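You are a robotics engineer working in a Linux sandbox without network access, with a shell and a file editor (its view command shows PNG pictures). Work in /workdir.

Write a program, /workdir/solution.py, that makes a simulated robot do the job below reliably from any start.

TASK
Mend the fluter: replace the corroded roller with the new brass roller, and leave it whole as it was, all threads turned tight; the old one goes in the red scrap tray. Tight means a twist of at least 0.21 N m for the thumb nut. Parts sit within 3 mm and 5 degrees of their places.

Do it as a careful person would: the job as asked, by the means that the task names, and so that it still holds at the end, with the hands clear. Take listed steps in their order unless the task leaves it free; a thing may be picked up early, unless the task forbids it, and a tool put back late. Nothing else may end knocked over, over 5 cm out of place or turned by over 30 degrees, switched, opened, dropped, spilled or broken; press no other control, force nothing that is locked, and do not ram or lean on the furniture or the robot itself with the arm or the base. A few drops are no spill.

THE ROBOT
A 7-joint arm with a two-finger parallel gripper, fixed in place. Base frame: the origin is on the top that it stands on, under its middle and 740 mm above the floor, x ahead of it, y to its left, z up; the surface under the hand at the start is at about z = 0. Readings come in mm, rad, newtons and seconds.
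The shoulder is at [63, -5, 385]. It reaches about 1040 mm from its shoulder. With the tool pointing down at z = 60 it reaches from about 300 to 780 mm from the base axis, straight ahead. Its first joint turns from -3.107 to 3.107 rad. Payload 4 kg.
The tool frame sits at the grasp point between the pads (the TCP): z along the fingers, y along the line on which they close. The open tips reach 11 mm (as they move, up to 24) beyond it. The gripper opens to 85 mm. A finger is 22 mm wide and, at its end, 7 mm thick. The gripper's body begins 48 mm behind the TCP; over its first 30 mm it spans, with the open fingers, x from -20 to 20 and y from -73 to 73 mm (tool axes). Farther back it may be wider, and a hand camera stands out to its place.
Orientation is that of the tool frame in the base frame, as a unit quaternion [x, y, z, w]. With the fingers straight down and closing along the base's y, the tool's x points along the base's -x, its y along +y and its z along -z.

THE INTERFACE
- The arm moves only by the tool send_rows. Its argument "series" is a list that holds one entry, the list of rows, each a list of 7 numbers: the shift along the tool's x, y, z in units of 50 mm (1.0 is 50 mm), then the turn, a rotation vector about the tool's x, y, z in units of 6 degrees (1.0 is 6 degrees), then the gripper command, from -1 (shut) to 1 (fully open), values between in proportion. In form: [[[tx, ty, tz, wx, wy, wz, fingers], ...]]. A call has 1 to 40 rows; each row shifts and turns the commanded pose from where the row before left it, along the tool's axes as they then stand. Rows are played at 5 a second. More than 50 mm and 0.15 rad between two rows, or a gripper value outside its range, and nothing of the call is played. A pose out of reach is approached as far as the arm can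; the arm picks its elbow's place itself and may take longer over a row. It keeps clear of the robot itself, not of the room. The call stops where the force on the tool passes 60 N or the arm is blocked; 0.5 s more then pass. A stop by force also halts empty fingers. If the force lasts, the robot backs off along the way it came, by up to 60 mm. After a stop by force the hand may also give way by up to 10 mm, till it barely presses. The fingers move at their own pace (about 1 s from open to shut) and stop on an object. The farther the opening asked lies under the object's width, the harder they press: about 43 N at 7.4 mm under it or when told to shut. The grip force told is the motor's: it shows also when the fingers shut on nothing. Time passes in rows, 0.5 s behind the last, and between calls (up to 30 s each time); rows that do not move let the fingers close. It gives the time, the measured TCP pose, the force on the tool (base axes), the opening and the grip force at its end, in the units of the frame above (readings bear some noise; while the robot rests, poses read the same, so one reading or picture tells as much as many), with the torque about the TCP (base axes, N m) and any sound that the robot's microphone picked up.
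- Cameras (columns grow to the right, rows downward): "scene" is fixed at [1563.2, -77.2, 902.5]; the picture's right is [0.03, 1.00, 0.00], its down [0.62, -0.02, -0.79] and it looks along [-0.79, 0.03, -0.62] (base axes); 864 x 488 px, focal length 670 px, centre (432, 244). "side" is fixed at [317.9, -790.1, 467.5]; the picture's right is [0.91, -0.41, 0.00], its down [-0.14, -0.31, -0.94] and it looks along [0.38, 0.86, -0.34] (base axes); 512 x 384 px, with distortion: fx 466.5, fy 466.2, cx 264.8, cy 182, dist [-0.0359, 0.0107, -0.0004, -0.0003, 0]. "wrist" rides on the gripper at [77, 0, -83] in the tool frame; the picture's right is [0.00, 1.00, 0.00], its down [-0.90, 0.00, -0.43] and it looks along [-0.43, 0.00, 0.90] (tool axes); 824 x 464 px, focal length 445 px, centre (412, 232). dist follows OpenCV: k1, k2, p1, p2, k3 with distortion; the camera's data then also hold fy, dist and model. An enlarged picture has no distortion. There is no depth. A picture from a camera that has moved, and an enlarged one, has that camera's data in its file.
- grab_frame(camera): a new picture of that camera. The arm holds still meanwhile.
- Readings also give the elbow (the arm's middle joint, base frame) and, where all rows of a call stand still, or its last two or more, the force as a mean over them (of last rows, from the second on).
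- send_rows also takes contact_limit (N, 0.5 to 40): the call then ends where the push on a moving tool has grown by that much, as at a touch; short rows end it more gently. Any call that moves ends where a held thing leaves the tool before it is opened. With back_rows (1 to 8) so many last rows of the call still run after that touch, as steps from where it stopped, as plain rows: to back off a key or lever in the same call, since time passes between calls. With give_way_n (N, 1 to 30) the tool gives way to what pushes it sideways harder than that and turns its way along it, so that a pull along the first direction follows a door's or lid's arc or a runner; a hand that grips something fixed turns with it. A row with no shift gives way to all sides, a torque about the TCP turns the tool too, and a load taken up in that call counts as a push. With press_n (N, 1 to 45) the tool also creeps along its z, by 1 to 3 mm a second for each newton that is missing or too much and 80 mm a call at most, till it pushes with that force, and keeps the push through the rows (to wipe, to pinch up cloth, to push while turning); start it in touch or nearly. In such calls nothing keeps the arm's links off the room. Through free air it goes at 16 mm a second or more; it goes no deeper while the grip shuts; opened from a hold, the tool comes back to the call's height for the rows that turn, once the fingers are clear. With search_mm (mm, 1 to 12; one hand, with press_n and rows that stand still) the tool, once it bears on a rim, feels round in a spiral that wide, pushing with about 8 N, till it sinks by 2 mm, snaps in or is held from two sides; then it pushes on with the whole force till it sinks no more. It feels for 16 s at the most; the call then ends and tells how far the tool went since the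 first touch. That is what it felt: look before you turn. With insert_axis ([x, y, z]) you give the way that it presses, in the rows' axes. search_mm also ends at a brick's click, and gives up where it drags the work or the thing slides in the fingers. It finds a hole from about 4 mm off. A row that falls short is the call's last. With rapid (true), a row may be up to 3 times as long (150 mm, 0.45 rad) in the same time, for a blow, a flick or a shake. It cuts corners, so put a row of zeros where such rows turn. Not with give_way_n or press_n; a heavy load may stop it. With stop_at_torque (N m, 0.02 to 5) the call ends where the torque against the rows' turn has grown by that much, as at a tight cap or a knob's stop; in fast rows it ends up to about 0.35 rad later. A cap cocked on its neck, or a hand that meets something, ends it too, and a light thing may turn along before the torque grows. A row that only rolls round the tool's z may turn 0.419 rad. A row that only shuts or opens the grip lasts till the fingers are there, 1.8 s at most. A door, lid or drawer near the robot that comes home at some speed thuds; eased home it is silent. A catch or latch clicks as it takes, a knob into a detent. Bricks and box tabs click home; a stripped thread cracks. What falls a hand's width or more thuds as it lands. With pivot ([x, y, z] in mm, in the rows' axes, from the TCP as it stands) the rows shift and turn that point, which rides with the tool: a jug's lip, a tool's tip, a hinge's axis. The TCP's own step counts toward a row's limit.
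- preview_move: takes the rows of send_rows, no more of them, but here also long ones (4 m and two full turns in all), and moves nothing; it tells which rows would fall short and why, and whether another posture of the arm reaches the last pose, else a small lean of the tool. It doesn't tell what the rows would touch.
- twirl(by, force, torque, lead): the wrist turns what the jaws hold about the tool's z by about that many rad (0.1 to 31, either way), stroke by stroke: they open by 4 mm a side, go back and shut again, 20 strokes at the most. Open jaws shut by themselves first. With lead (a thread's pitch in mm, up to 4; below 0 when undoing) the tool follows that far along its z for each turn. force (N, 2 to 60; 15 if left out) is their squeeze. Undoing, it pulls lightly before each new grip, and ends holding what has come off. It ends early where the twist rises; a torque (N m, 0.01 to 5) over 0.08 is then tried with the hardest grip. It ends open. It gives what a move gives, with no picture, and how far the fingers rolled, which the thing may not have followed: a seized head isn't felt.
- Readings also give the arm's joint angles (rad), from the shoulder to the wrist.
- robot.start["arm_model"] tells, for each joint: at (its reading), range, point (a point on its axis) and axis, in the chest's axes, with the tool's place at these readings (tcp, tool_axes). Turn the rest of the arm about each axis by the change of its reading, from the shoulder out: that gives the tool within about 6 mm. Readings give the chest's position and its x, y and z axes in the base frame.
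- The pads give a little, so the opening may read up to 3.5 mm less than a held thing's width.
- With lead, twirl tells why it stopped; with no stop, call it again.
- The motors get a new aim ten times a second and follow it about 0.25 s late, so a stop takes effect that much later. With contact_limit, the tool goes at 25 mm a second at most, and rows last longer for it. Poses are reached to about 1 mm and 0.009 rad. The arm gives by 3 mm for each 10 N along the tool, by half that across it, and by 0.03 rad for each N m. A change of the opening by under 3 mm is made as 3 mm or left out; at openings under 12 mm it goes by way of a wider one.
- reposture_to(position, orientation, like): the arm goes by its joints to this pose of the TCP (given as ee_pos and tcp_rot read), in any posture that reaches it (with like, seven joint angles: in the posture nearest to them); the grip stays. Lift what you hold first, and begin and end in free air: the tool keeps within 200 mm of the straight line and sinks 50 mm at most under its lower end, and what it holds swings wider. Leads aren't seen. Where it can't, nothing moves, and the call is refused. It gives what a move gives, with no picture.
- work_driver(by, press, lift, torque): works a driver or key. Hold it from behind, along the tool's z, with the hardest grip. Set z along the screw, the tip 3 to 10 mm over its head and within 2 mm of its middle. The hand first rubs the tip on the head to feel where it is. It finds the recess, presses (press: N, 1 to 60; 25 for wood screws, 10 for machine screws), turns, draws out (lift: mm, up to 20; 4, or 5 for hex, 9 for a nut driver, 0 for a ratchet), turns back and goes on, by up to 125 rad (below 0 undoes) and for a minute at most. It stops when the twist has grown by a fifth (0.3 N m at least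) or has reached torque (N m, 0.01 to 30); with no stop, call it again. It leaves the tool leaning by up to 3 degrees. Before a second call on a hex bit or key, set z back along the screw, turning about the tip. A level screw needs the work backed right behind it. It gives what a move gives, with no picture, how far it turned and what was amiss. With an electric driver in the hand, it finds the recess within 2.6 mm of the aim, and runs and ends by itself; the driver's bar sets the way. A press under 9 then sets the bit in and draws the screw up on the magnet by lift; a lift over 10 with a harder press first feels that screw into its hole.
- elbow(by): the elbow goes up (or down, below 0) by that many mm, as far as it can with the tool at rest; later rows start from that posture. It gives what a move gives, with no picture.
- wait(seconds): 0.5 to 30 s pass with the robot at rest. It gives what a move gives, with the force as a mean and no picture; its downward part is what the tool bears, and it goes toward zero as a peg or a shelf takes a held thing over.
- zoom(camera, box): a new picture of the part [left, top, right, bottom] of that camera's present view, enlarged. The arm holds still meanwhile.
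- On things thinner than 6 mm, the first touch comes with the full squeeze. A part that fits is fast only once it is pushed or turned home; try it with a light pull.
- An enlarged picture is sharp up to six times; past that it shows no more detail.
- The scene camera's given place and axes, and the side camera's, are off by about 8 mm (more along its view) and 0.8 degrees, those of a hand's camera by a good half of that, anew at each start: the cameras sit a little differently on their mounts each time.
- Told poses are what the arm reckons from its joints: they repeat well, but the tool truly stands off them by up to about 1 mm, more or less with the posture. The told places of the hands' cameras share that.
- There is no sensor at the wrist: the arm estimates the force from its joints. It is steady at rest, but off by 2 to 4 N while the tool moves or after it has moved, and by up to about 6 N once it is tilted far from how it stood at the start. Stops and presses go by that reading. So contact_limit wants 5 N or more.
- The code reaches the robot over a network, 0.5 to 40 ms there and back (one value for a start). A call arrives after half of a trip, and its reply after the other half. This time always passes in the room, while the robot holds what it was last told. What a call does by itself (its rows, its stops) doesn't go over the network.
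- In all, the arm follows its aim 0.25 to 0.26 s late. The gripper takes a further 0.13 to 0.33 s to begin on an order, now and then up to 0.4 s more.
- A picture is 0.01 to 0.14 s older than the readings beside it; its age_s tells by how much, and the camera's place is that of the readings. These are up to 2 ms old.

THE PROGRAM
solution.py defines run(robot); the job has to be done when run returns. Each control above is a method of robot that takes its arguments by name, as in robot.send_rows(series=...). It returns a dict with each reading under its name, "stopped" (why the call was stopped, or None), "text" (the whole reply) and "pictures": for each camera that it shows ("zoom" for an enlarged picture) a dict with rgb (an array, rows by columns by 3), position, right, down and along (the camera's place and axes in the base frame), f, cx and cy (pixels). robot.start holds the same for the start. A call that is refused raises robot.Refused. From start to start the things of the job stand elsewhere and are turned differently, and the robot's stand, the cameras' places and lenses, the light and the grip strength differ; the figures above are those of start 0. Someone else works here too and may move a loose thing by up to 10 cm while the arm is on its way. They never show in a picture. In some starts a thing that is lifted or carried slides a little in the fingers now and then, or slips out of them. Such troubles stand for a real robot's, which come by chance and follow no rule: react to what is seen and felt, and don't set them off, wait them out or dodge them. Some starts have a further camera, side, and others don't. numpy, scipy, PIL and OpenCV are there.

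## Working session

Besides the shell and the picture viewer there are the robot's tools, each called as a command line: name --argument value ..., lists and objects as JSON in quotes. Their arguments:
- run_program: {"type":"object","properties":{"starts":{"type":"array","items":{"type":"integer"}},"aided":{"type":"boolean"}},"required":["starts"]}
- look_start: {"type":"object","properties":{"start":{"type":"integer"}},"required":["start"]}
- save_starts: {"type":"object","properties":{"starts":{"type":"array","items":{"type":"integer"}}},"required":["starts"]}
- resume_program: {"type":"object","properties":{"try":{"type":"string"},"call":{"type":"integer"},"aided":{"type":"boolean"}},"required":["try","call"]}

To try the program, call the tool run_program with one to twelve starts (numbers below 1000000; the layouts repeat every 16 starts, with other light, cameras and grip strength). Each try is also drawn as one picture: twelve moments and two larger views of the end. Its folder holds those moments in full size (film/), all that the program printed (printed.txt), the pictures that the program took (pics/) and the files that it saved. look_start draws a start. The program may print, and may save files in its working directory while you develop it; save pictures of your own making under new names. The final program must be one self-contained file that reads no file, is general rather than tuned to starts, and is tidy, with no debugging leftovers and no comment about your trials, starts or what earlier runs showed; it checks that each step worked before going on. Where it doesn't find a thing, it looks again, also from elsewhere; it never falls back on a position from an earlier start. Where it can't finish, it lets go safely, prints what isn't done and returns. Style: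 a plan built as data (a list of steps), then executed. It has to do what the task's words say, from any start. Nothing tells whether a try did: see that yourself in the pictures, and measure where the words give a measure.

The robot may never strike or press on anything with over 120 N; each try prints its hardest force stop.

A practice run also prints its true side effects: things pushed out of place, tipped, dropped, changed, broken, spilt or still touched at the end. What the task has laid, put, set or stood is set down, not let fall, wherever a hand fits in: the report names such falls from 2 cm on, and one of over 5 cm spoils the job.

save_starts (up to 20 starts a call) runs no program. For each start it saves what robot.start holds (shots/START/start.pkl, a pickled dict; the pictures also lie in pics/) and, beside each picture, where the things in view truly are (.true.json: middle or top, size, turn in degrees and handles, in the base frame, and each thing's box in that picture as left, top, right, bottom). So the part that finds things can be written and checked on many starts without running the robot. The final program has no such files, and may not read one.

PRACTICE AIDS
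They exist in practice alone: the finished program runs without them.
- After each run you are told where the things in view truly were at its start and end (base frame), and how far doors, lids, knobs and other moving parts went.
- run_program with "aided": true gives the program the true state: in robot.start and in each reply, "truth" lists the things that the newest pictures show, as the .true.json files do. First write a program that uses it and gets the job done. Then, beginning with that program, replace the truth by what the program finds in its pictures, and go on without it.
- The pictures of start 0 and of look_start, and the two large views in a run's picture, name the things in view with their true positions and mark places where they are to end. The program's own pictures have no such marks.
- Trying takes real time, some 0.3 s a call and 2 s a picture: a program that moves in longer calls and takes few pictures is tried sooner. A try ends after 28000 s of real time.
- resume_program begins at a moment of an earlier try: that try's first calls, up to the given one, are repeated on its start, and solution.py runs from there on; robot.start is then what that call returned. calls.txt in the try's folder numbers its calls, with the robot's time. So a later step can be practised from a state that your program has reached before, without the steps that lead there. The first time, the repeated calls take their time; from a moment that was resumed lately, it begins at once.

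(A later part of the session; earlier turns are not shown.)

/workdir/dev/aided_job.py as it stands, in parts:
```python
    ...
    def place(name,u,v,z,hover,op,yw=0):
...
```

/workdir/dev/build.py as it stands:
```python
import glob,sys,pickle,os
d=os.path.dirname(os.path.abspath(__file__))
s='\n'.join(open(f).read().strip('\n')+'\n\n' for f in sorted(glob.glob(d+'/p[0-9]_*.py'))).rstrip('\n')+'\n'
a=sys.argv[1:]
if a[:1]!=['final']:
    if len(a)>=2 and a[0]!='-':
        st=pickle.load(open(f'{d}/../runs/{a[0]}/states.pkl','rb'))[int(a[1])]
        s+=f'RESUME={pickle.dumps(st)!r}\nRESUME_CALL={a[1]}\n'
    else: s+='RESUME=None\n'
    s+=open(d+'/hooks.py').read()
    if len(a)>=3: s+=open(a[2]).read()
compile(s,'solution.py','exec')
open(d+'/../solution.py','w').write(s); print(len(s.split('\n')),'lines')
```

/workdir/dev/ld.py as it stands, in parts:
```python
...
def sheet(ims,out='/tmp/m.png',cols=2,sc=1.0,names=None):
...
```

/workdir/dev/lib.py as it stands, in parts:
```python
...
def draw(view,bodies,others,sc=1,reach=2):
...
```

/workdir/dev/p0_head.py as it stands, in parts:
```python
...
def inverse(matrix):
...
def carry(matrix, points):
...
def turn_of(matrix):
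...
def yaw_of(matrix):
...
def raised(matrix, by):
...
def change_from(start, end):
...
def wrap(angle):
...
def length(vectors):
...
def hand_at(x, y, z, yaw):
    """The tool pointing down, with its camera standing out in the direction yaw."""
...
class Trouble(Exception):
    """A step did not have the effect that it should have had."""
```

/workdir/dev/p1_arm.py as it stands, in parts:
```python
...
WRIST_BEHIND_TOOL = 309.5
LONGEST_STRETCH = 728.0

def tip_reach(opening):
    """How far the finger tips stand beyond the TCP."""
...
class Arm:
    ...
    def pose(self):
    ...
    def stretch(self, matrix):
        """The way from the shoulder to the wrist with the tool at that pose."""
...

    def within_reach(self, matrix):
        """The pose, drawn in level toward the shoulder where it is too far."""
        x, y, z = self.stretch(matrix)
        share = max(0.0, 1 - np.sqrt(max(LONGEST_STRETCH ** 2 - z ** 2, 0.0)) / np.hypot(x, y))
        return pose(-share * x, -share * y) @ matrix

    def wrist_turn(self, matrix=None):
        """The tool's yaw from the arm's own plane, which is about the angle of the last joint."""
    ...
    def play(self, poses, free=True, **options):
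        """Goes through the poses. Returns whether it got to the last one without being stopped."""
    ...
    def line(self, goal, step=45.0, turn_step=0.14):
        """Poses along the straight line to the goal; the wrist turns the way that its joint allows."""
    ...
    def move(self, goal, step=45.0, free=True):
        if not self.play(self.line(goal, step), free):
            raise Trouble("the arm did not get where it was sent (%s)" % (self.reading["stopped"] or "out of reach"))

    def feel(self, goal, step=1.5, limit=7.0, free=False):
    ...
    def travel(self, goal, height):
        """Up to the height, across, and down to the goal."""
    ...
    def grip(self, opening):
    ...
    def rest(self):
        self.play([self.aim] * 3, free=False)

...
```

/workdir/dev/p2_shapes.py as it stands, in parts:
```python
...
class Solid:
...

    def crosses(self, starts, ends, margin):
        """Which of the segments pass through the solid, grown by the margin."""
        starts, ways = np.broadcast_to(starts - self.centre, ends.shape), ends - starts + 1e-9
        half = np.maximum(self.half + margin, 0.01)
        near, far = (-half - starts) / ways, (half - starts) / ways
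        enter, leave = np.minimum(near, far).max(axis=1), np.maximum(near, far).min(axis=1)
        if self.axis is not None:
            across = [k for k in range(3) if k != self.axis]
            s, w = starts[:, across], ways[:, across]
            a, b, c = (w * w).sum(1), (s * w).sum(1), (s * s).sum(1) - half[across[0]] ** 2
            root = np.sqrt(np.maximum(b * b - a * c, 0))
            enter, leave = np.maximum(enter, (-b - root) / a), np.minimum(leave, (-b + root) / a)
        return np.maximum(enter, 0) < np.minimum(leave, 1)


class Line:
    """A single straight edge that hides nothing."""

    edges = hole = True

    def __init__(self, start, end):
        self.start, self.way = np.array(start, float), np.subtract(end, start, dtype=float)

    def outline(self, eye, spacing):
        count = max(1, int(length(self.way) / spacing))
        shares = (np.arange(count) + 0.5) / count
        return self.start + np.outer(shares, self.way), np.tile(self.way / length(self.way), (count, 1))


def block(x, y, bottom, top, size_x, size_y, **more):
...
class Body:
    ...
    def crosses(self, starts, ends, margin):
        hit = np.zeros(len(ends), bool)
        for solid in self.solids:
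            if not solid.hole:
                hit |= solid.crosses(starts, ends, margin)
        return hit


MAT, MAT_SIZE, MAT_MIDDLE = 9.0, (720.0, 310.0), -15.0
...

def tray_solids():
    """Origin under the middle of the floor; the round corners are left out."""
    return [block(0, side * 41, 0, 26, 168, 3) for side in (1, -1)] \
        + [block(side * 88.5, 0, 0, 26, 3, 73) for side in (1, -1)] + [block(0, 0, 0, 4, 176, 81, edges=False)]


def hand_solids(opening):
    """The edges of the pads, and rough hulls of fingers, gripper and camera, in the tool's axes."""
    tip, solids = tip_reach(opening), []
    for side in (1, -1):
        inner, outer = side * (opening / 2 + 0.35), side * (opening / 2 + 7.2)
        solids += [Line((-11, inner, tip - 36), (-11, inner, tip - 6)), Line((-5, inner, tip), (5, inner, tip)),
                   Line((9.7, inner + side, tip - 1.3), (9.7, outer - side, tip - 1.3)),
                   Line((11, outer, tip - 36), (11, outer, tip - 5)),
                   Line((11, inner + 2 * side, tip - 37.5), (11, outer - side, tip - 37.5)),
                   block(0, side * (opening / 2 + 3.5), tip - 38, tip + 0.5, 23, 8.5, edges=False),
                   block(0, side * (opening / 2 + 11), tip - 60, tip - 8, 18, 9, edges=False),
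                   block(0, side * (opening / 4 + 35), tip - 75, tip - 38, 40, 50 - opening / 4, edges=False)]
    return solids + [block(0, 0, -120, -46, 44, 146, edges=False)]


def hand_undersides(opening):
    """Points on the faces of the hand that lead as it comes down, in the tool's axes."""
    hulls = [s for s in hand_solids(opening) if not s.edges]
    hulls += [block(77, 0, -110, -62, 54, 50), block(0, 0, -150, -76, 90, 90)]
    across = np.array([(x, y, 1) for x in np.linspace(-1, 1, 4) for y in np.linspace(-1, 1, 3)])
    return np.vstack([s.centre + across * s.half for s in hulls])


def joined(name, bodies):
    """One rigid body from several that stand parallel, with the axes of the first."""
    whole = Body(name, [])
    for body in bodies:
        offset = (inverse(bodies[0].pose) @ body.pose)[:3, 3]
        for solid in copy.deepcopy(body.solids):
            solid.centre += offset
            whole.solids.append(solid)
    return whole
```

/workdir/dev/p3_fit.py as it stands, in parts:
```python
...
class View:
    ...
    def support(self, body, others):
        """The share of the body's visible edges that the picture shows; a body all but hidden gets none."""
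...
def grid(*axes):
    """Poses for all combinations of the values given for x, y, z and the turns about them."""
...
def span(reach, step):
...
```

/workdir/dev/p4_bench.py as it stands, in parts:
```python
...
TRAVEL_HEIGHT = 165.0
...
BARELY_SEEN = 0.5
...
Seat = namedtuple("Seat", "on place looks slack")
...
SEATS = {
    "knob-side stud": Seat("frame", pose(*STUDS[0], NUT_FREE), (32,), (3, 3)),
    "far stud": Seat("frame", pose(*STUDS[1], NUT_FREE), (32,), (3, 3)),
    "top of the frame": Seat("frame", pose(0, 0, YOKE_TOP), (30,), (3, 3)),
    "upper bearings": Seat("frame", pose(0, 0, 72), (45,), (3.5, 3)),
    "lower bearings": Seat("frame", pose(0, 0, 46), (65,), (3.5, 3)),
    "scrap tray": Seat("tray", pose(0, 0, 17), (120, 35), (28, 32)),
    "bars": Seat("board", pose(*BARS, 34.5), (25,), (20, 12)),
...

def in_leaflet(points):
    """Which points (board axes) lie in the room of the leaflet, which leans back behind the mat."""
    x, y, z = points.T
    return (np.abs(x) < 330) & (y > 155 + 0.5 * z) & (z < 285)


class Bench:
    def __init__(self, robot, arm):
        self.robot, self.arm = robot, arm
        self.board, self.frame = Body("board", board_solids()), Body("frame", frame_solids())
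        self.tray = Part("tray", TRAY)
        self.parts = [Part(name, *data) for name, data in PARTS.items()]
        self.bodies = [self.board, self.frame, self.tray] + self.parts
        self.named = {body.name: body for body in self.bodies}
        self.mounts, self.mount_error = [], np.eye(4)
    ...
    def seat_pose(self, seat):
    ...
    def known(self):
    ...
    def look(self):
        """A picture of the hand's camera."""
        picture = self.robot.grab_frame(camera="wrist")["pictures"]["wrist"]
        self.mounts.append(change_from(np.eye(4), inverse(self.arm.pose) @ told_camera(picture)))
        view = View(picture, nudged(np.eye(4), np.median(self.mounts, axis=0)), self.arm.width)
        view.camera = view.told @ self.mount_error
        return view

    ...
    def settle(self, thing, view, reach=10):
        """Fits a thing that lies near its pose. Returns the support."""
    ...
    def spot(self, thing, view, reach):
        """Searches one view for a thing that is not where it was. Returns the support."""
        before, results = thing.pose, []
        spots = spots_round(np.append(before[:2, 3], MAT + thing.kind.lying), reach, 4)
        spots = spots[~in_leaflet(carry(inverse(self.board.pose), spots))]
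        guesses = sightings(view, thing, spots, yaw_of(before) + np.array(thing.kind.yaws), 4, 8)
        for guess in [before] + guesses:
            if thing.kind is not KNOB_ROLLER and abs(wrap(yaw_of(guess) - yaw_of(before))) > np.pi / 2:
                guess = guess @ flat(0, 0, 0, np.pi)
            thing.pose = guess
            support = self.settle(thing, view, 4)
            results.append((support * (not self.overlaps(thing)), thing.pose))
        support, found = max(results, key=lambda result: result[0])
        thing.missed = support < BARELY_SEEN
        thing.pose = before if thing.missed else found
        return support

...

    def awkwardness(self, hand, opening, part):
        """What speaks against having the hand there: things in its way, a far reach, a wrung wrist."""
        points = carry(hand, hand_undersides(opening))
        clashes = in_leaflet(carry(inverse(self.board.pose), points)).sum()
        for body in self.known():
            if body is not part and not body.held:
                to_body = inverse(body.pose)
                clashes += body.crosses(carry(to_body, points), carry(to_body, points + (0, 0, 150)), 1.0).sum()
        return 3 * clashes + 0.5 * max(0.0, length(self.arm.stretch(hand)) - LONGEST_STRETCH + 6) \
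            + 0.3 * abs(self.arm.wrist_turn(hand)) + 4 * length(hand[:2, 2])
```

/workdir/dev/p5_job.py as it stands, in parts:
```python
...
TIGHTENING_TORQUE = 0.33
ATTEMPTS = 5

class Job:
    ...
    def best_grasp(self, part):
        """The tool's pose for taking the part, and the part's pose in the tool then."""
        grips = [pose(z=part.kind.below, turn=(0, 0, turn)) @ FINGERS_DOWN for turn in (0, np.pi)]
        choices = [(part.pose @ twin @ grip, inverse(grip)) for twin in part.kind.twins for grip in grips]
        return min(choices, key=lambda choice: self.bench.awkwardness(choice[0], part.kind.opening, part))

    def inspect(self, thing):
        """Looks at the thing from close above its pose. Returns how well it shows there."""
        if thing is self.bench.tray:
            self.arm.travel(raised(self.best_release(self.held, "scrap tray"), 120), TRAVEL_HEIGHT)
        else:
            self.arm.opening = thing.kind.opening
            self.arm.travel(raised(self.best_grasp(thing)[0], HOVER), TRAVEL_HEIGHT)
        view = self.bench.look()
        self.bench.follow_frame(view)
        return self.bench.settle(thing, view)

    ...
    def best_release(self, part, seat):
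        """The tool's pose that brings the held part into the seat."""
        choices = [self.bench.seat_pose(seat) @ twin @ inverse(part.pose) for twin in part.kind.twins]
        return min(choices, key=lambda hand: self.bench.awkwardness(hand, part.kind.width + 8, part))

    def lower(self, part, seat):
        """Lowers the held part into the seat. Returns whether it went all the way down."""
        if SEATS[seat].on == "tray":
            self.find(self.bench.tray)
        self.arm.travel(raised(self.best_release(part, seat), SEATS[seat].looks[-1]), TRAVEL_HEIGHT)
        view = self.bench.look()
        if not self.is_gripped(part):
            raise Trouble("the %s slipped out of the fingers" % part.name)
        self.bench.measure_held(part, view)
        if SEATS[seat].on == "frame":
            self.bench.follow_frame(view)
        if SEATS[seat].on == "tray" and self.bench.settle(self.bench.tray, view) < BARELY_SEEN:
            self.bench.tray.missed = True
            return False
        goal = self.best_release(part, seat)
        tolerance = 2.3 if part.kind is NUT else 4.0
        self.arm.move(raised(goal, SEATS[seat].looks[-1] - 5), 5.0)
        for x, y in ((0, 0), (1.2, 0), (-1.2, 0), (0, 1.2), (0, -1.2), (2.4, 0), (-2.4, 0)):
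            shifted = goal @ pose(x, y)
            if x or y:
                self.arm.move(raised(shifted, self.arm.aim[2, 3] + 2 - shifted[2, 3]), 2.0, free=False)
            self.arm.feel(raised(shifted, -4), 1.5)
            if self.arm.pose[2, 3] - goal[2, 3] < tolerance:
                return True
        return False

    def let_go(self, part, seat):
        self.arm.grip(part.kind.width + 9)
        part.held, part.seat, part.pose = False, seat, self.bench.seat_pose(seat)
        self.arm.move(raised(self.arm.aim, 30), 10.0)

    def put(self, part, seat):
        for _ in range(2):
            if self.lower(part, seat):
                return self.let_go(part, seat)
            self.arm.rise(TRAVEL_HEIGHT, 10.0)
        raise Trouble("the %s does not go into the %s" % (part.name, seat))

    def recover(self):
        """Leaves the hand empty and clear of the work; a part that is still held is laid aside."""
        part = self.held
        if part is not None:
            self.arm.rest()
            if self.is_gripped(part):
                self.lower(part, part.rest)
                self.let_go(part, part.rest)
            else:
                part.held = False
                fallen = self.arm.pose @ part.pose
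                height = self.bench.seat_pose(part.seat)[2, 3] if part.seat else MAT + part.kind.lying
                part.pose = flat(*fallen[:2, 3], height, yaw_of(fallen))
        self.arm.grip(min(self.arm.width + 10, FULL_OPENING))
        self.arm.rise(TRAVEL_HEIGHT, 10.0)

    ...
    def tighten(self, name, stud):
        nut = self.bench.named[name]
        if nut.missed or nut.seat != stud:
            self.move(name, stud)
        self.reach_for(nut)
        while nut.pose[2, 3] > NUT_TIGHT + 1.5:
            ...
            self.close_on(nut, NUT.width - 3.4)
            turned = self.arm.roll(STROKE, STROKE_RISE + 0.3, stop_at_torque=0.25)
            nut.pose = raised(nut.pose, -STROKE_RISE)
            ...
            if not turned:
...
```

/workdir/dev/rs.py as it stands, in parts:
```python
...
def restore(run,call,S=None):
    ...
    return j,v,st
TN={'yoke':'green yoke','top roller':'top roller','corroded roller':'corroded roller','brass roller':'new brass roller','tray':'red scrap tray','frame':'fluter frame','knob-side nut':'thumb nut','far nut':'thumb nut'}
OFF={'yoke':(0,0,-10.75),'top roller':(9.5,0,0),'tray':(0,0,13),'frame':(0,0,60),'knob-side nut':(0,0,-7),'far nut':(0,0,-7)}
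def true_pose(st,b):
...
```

View /tmp/m.png

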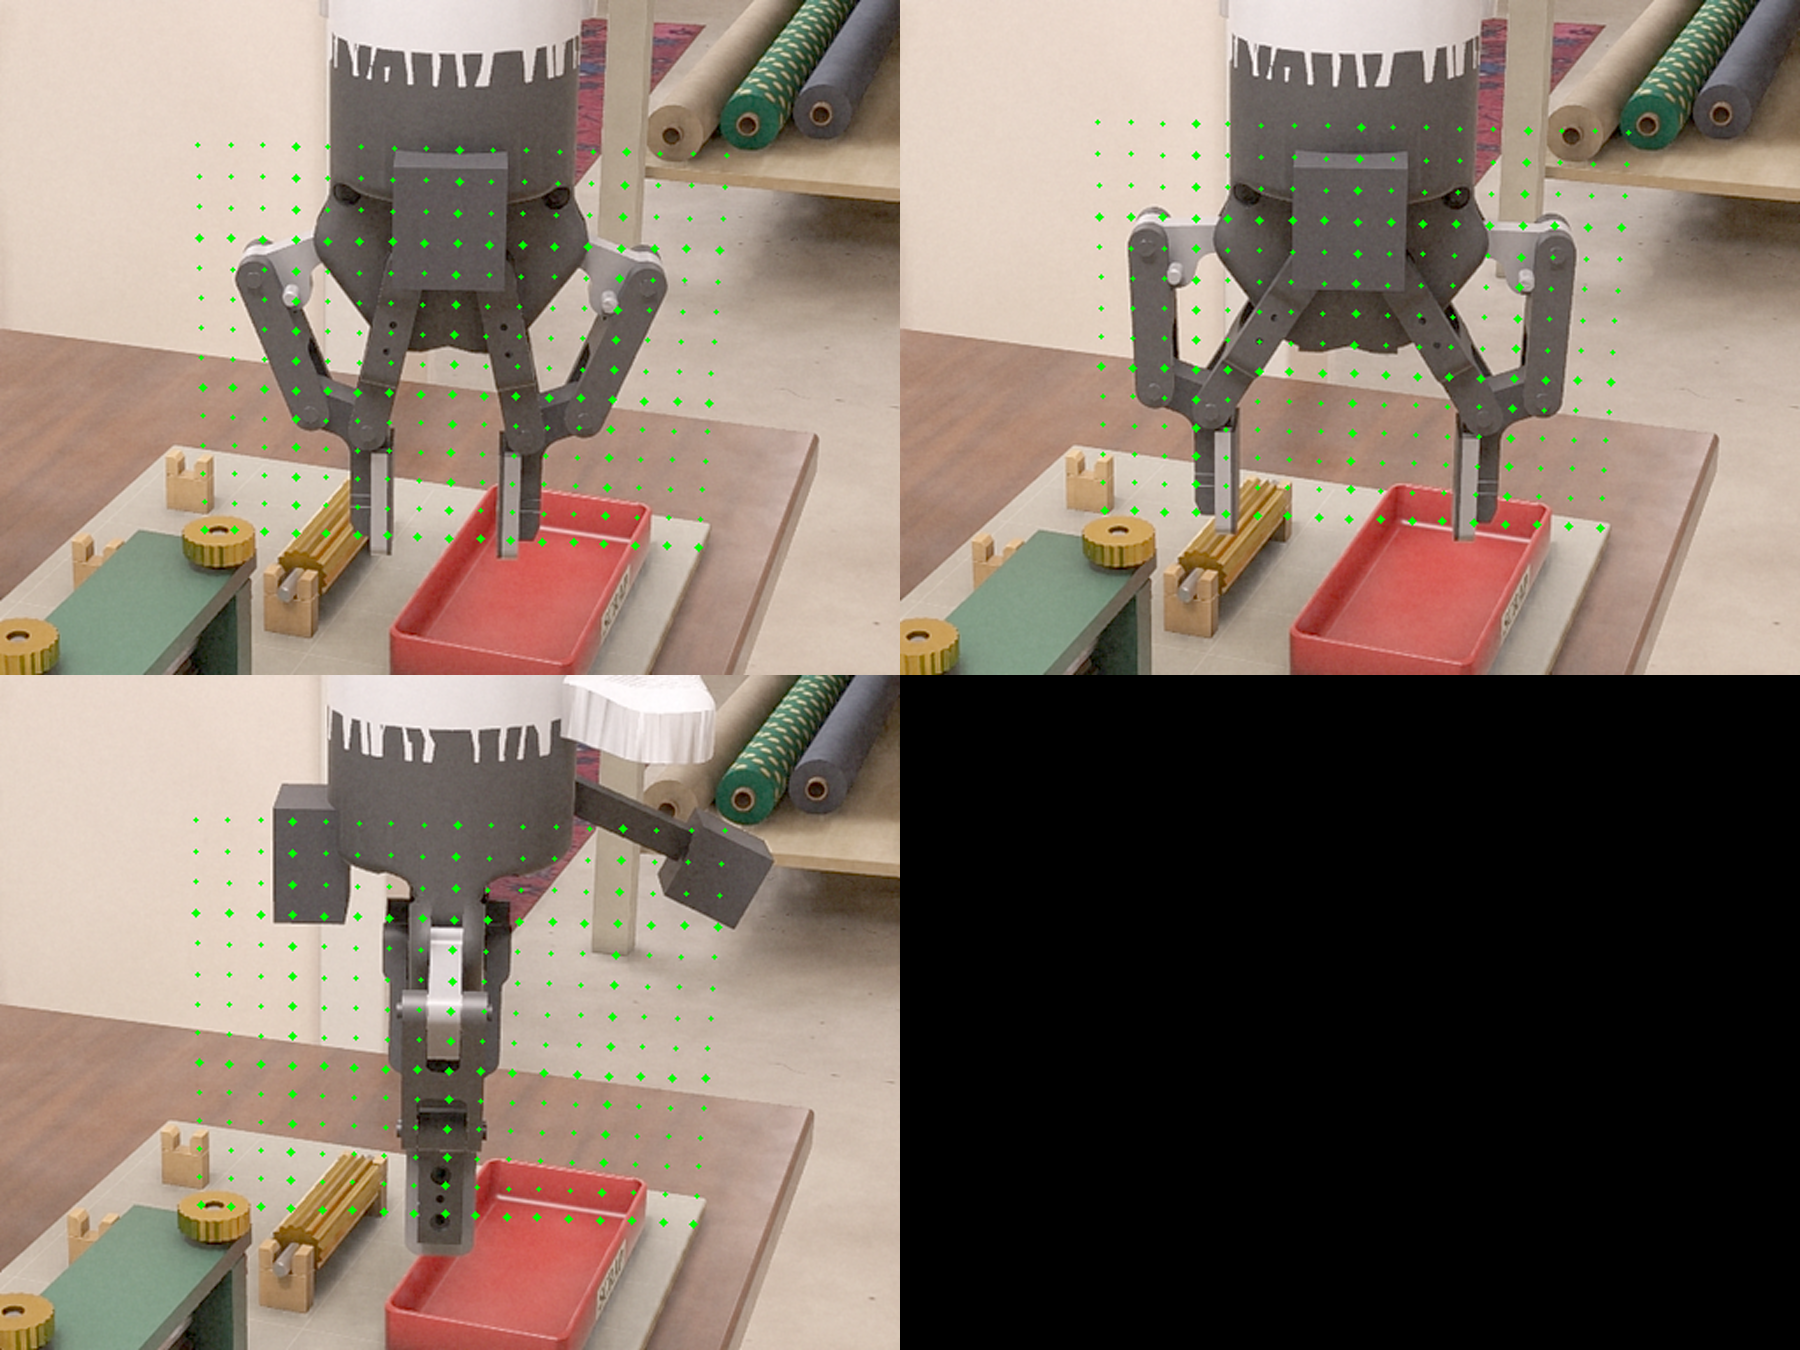

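```bash
cd /workdir/dev && python3 - <<'E'
s=open('p2_shapes.py').read()
a=s.index('    def crosses(self, starts, ends, margin):\n        """Which of the segments'); b=s.index('class Line')
s=s[:a]+'''    def entry(self, starts, ends, margin=0.0):
        """The share of each segment at which it enters the solid, grown by the margin; 1 where it does not."""
        starts, ways = np.broadcast_to(starts - self.centre, ends.shape), ends - starts + 1e-9
        half = np.maximum(self.half + margin, 0.01)
        near, far = (-half - starts) / ways, (half - starts) / ways
        enter, leave = np.minimum(near, far).max(axis=1), np.maximum(near, far).min(axis=1)
        if self.axis is not None:
            across = [k for k in range(3) if k != self.axis]
            s, w = starts[:, across], ways[:, across]
            a, b, c = (w * w).sum(1), (s * w).sum(1), (s * s).sum(1) - half[across[0]] ** 2
            root = np.sqrt(np.maximum(b * b - a * c, 0))
            enter, leave = np.maximum(enter, (-b - root) / a), np.minimum(leave, (-b + root) / a)
        enter = np.maximum(enter, 0)
        return np.where(enter < np.minimum(leave, 1), enter, 1.0)


'''+s[b:]
s=s.replace("hit |= solid.crosses(starts, ends, margin)","hit |= solid.entry(starts, ends, margin) < 1")
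a=s.index('def tray_solids'); b=s.index('def hand_solids')
s=s[:a]+'''def tray_solids():
    """Origin under the middle of the floor; the round corners are left out."""
    solids = [block(0, 0, 0, 4, 176, 81, edges=False)]
    for side in (1, -1):
        solids += [block(0, side * 41, 0, 26, 176, 3, edges=False), block(side * 88.5, 0, 0, 26, 3, 81, edges=False)]
        for z in (0.5, 25.5):
            solids += [Line((-82, side * 42.5, z), (82, side * 42.5, z)), Line((side * 90, -35, z), (side * 90, 35, z))]
    return solids


'''+s[b:]
a=s.index('def hand_undersides'); b=s.index('def joined')
s=s[:a]+'''def hand_undersides(opening):
    """Points on the faces of the hand that lead as it comes down, in the tool's axes."""
    profile = [(0, 0, 11), (3.5, 0, 11), (7, 0, 11), (13, 4, 7), (16, 12, 7), (20, 20, 7), (25, 30, 7), (31, 39, 13),
               (49 - opening / 4, 62, 13), (67 - opening / 2, 85, 13)]
    fingers = [(x, side * (opening / 2 + outward), tip_reach(opening) - back)
               for outward, back, half in profile for x in (-half, 0, half) for side in (1, -1)]
    body = [(x, y, z) for x, z in ((-55, -76), (-20, -48), (20, -48), (64, -86), (88, -72), (100, -96)) for y in (-20, 20)]
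    return np.array(fingers + body)


class Relief:
    """The height of the things' tops over each millimetre of the board, with the leaflet leaning back behind it."""

    CORNER, TOP = np.array([520, 320]), 300.0

    def __init__(self, board, bodies):
        self.to_grid = pose(*self.CORNER) @ inverse(board)
        x, y = np.indices(2 * self.CORNER) - self.CORNER[:, None, None]
        self.heights = np.clip(2.0 * (y - 155), 0, 285) * (np.abs(x) < 330)
        for body in bodies:
            for solid in body.solids:
                if not solid.hole:
                    self.add(solid, self.to_grid @ body.pose)
        self.heights = cv2.GaussianBlur(self.heights, (0, 0), 1.0)

    def add(self, solid, place):
        middle, half = carry(place, solid.centre)[:2], np.abs(place[:2, :3]) @ solid.half
        low, high = (np.clip(end, 0, 2 * self.CORNER).astype(int) for end in (middle - half, middle + half + 2))
        patch = self.heights[low[0]:high[0], low[1]:high[1]]
        cells = np.indices(patch.shape + (1,)).reshape(3, -1).T + (*low, 0)
        entry = solid.entry(carry(inverse(place), cells + (0, 0, self.TOP)), carry(inverse(place), cells))
        np.maximum(patch, self.TOP * (1 - entry).reshape(patch.shape), out=patch)

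    def depth_of(self, points):
        """How far the points (base frame) lie under the relief."""
        points = carry(self.to_grid, points)
        cells = np.clip(np.rint(points[..., :2]).astype(int), 0, 2 * self.CORNER - 1)
        return self.heights[cells[..., 0], cells[..., 1]] - points[..., 2]


'''+s[b:]
open('p2_shapes.py','w').write(s)

s=open('p1_arm.py').read()
s=s.replace("self.play([self.aim] * 3, free=False)","self.play([self.aim], free=False)")
open('p1_arm.py','w').write(s)

s=open('p4_bench.py').read()
a=s.index('def in_leaflet'); b=s.index('class Bench'); s=s[:a]+s[b:]
s=s.replace('''        """A picture of the hand's camera."""
''','''        """A picture of the hand's camera, taken once the arm has come to rest."""
        self.arm.rest()
''')
s=s.replace("        spots = spots[~in_leaflet(carry(inverse(self.board.pose), spots))]\n","        spots = spots[carry(inverse(self.board.pose), spots)[:, 1] < 175]\n")
a=s.index('    def awkwardness')
s=s[:a]+'''    def relief(self, without):
        return Relief(self.board.pose, [body for body in self.known() if body is not without and not body.held])

    def awkwardness(self, relief, hand, opening):
        """What speaks against having the hand there: things in its way, a far reach, a wrung wrist, a lean."""
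        clash = np.clip(relief.depth_of(carry(hand, hand_undersides(opening))) + 1, 0, 4).sum()
        return clash + max(0.0, length(self.arm.stretch(hand)) - LONGEST_STRETCH + 4) \\
            + 0.3 * abs(self.arm.wrist_turn(hand)) + 4 * length(hand[:2, 2])
'''
s=s.replace('''Seat("tray", pose(0, 0, 17), (120, 35), (28, 32))''','''Seat("tray", pose(0, 0, 17), (35,), (28, 32))''')
open('p4_bench.py','w').write(s)

s=open('p5_job.py').read()
s=s.replace('''        return min(choices, key=lambda choice: self.bench.awkwardness(choice[0], part.kind.opening, part))
''','''        relief = self.bench.relief(part)
        return min(choices, key=lambda choice: self.bench.awkwardness(relief, choice[0], part.kind.opening))
''')
s=s.replace('''        choices = [self.bench.seat_pose(seat) @ twin @ inverse(part.pose) for twin in part.kind.twins]
        return min(choices, key=lambda hand: self.bench.awkwardness(hand, part.kind.width + 8, part))
''','''        shifts = grid(span(10, 10), span(10, 5), 0, 0, 0, 0) if SEATS[seat].on == "tray" else [pose()]
        relief = self.bench.relief(part)
        choices = [(self.bench.seat_pose(seat) @ shift @ twin @ inverse(part.pose), 0.05 * length(shift[:3, 3]))
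                   for shift in shifts for twin in part.kind.twins]
        return min(choices, key=lambda c: self.bench.awkwardness(relief, c[0], part.kind.width + RELEASE) + c[1])[0]
''')
s=s.replace("ATTEMPTS = 5","RELEASE = 7.0\nATTEMPTS = 5")
s=s.replace('''        self.arm.grip(part.kind.width + 9)
''','''        self.arm.grip(part.kind.width + RELEASE)
''').replace('''self.bench.seat_pose(seat)
        self.arm.move(raised(self.arm.aim, 30), 10.0)''','''self.bench.seat_pose(seat)
        self.arm.move(self.arm.within_reach(self.arm.aim @ pose(z=-30)), 10.0)''')
s=s.replace('''            self.arm.travel(raised(self.best_release(self.held, "scrap tray"), 120), TRAVEL_HEIGHT)
''','''            along = 0.0 if abs(wrap(yaw_of(self.arm.aim) - yaw_of(thing.pose))) < np.pi / 2 else np.pi
            beside = self.bench.board.pose[:3, 1] * 95
            self.arm.travel(pose(*beside) @ thing.pose @ hand_at(0, 0, 175, along) @ pose(30), TRAVEL_HEIGHT)
''')
s=s.replace('''        if SEATS[seat].on == "tray" and self.bench.settle(self.bench.tray, view) < BARELY_SEEN:
            self.bench.tray.missed = True
            return False
''','')
s=s.replace("stop_at_torque=0.25","stop_at_torque=0.36")
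s=s.replace('''        part.held, part.seat, part.pose = False, seat, self.bench.seat_pose(seat)
''','''        place = self.bench.seat_pose(seat)
        place[:2, 3] = (self.arm.pose @ part.pose)[:2, 3]
        part.held, part.seat, part.pose = False, seat, place
''')
s=s.replace('''                height = self.bench.seat_pose(part.seat)[2, 3] if part.seat else MAT + part.kind.lying
''','''                near = part.seat and length(self.bench.seat_pose(part.seat)[:2, 3] - fallen[:2, 3]) < 10
                height = self.bench.seat_pose(part.seat)[2, 3] if near else MAT + part.kind.lying
''')
open('p5_job.py','w').write(s)
E
python3 - <<'E'
from rs import *
import time
j,v,st=restore('011_start1',160); b=j.bench; p=j.held
t=time.time(); R=b.relief(p); print(time.time()-t)
h=j.best_release(p,'scrap tray'); print(time.time()-t, change_from(b.seat_pose('scrap tray')@inverse(p.pose),h),b.awkwardness(R,h,32.4),length(j.arm.stretch(h)))
for tw in p.kind.twins[:6]:
    h=b.seat_pose('scrap tray')@tw@inverse(p.pose); print(np.degrees(turn_of(tw)),b.awkwardness(R,h,32.4),length(j.arm.stretch(h)))
ims=[]
for run,call in (('011_start1',4),('011_start0',4),('011_start1',185),('011_start1',224),('011_start1',234),('011_start0',166)):
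    j,v,st=restore(run,call); b=j.bench
    if call==4:
        j,_,_=restore(run,8); b=j.bench; v.camera=v.told@b.mount_error
    b.tray.missed=False
    b.tray.pose=true_pose(st,b.tray) if call!=4 else b.board.pose@pose(225,-105,9); s0=v.support(b.tray,b.known()); p0=b.tray.pose; s=b.settle(b.tray,v); ims.append(draw(v,[b.tray],b.known())); print(s0,s,change_from(p0,b.tray.pose))
ims.append(np.repeat(np.clip(R.heights.T[::-1]*2,0,255).astype(np.uint8)[90:554,108:932,None],3,2))
sheet(ims,cols=2)
E
```

```text
0.06269645690917969
0.13215994834899902 [-10.    -1.36   0.07  -0.1    0.     0.  ] 1.8248022012698972 721.4425973398771
[-24.   0.   0.] 49.05165628269338 669.9989733895804
[-18.   0.   0.] 40.070422409675786 687.6761700283514
[-12.   0.   0.] 18.030963895057983 707.4210951789349
[-6.  0.  0.] 6.680817272778064 728.8587633024258
[0. 0. 0.] 27.85098752027837 751.620010762452
[6. 0. 0.] 53.17140622722383 775.3502690853662
0.7741429567794621 0.760783477125454 [-0.7  -1.68 -0.   -0.   -0.   -0.01]
0.8611019668664451 0.995865759249477 [ 0.66 -2.53 -0.02 -0.    0.   -0.  ]
0.8438585913744006 0.9902301304899256 [-0.87 -0.58 -0.05  0.    0.   -0.  ]
0.0 0.0 [0. 0. 0. 0. 0. 0.]
0.8765231919545067 0.9999999999999999 [-1.   -3.17 -0.01 -0.    0.   -0.  ]
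0.6839354632121187 0.7491309062883688 [-1.51 -0.43 -0.04  0.    0.   -0.02]
```

View /tmp/m.png

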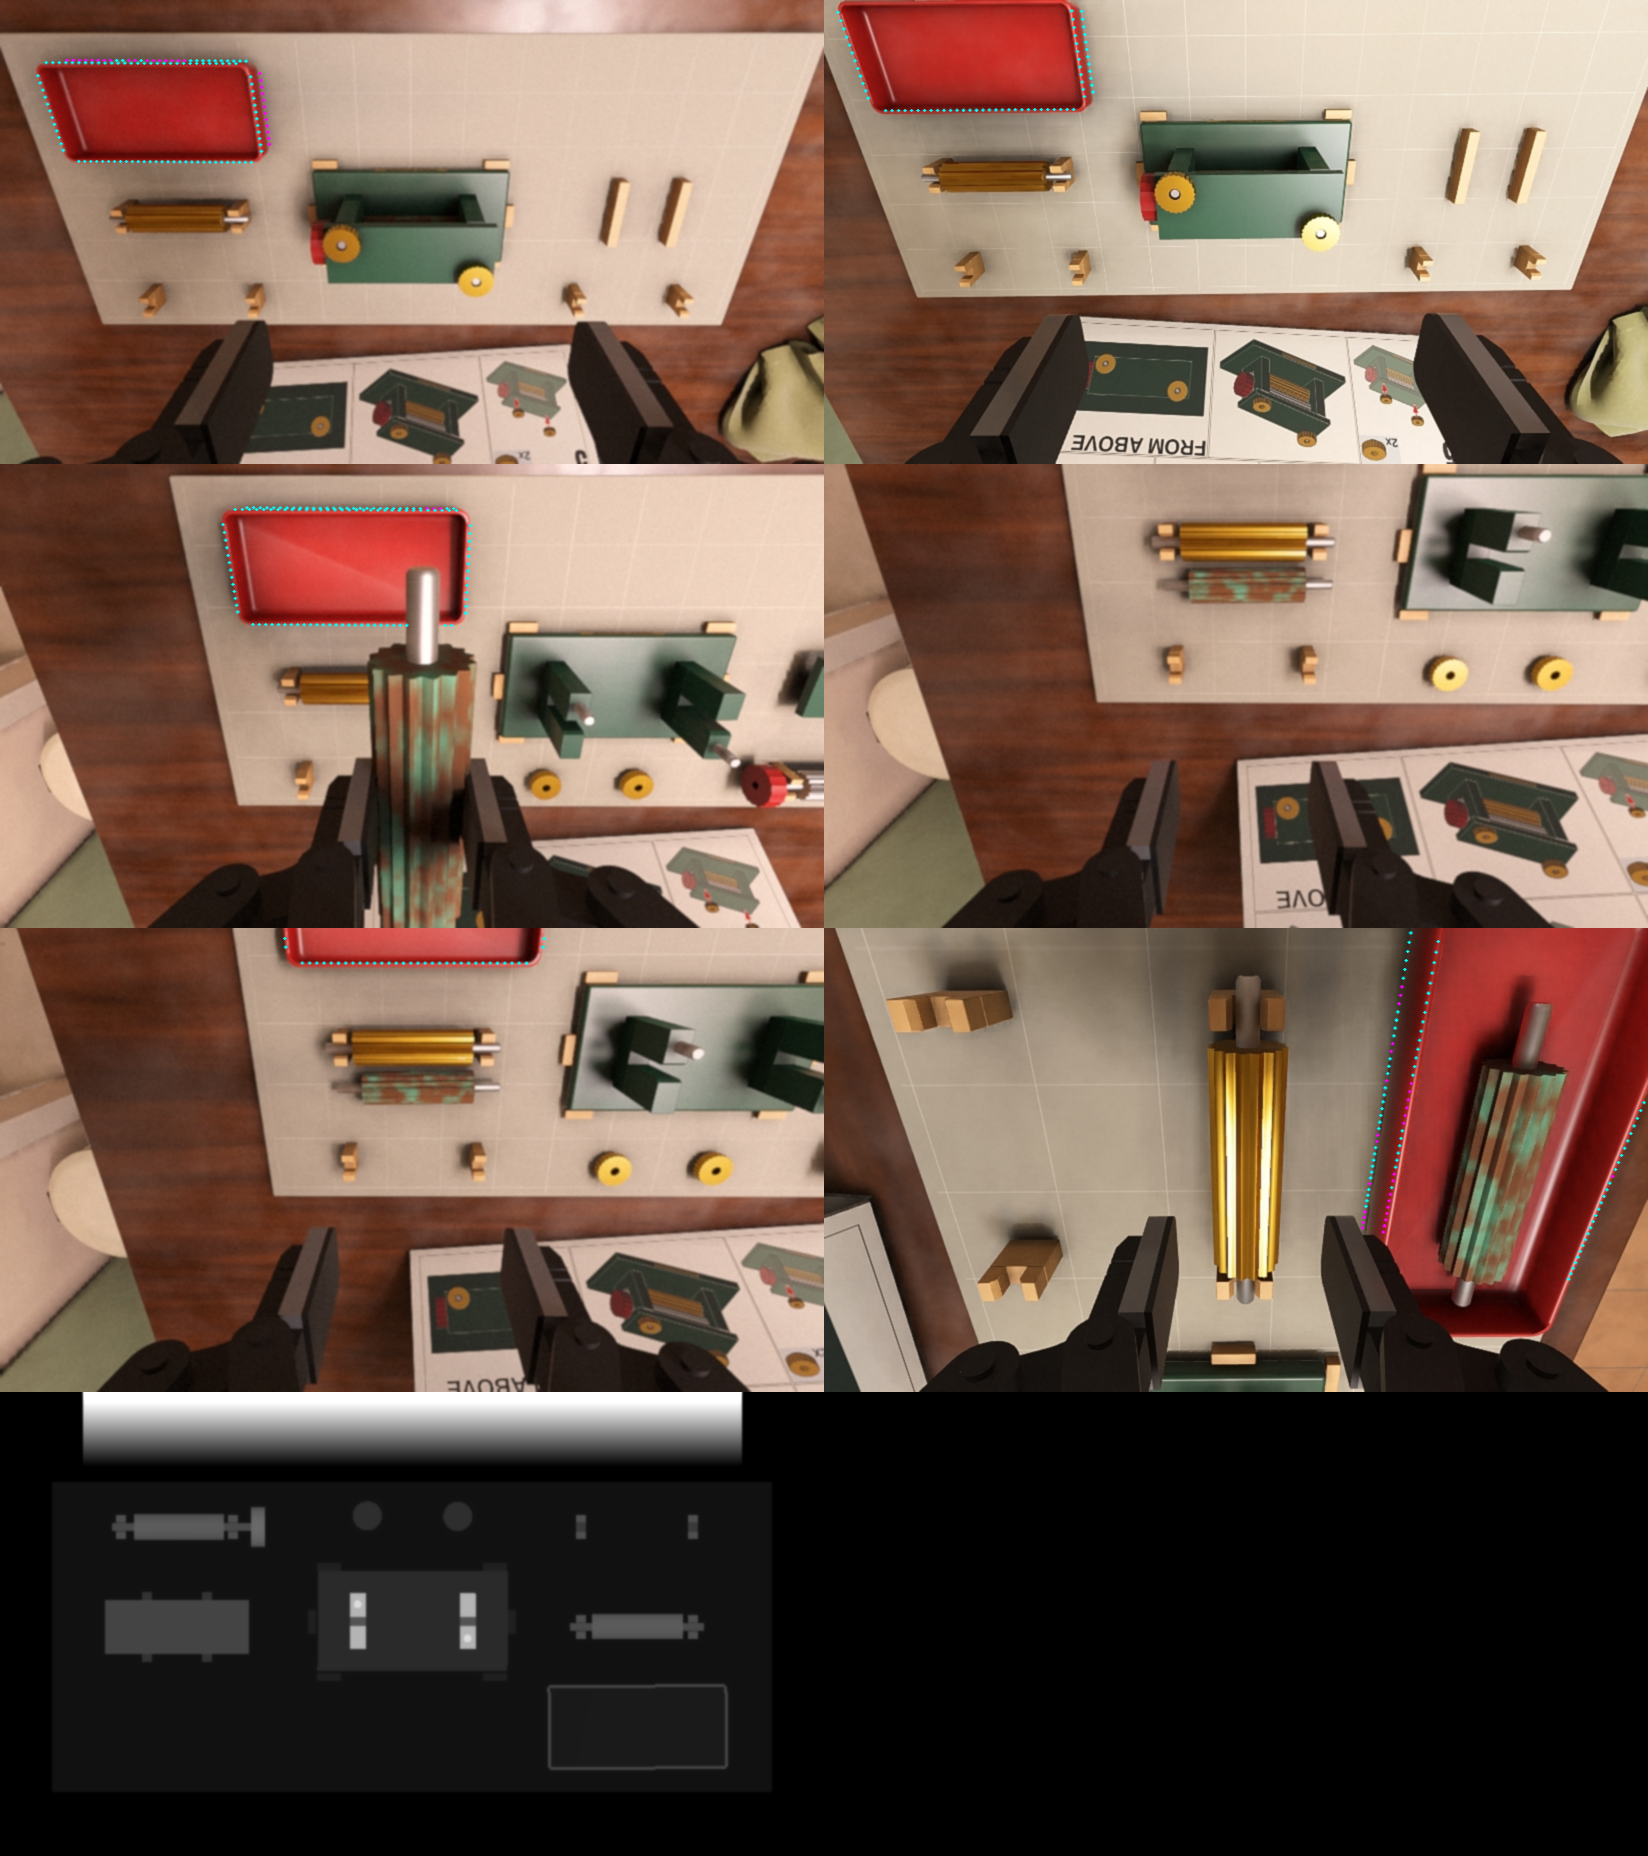

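```bash
cd /workdir/dev && python3 - <<'E'
s=open('p1_arm.py').read()
s=s.replace('''    def within_reach(self, matrix):
        """The pose, drawn in level toward the shoulder where it is too far."""
        x, y, z = self.stretch(matrix)
        share = max(0.0, 1 - np.sqrt(max(LONGEST_STRETCH ** 2 - z ** 2, 0.0)) / np.hypot(x, y))
''','''    def within_reach(self, matrix):
        """The pose, drawn in level toward the shoulder where it is too far; high poses keep some reserve."""
        x, y, z = self.stretch(matrix)
        longest = LONGEST_STRETCH - np.interp(matrix[2, 3], (110, 260), (0, 25))
        share = max(0.0, 1 - np.sqrt(max(longest ** 2 - z ** 2, 0.0)) / np.hypot(x, y))
''')
s=s.replace('''        if not self.play(self.line(goal, step), free):
            raise Trouble("the arm did not get where it was sent (%s)" % (self.reading["stopped"] or "out of reach"))
''','''        for _ in range(2):
            if self.play(self.line(goal, step), free):
                return
            if self.reading["stopped"]:
                raise Trouble("the arm was stopped (%s)" % self.reading["stopped"])
        if length(self.pose[:3, 3] - goal[:3, 3]) > 8:
            raise Trouble("the arm does not reach far enough")
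''')
s=s.replace("LONGEST_STRETCH = 728.0","LONGEST_STRETCH = 730.0")
open('p1_arm.py','w').write(s)
s=open('p4_bench.py').read()
s=s.replace("LONGEST_STRETCH + 4)","LONGEST_STRETCH + 6)")
open('p4_bench.py','w').write(s)
E
python3 build.py
```

```text
1348 lines
```

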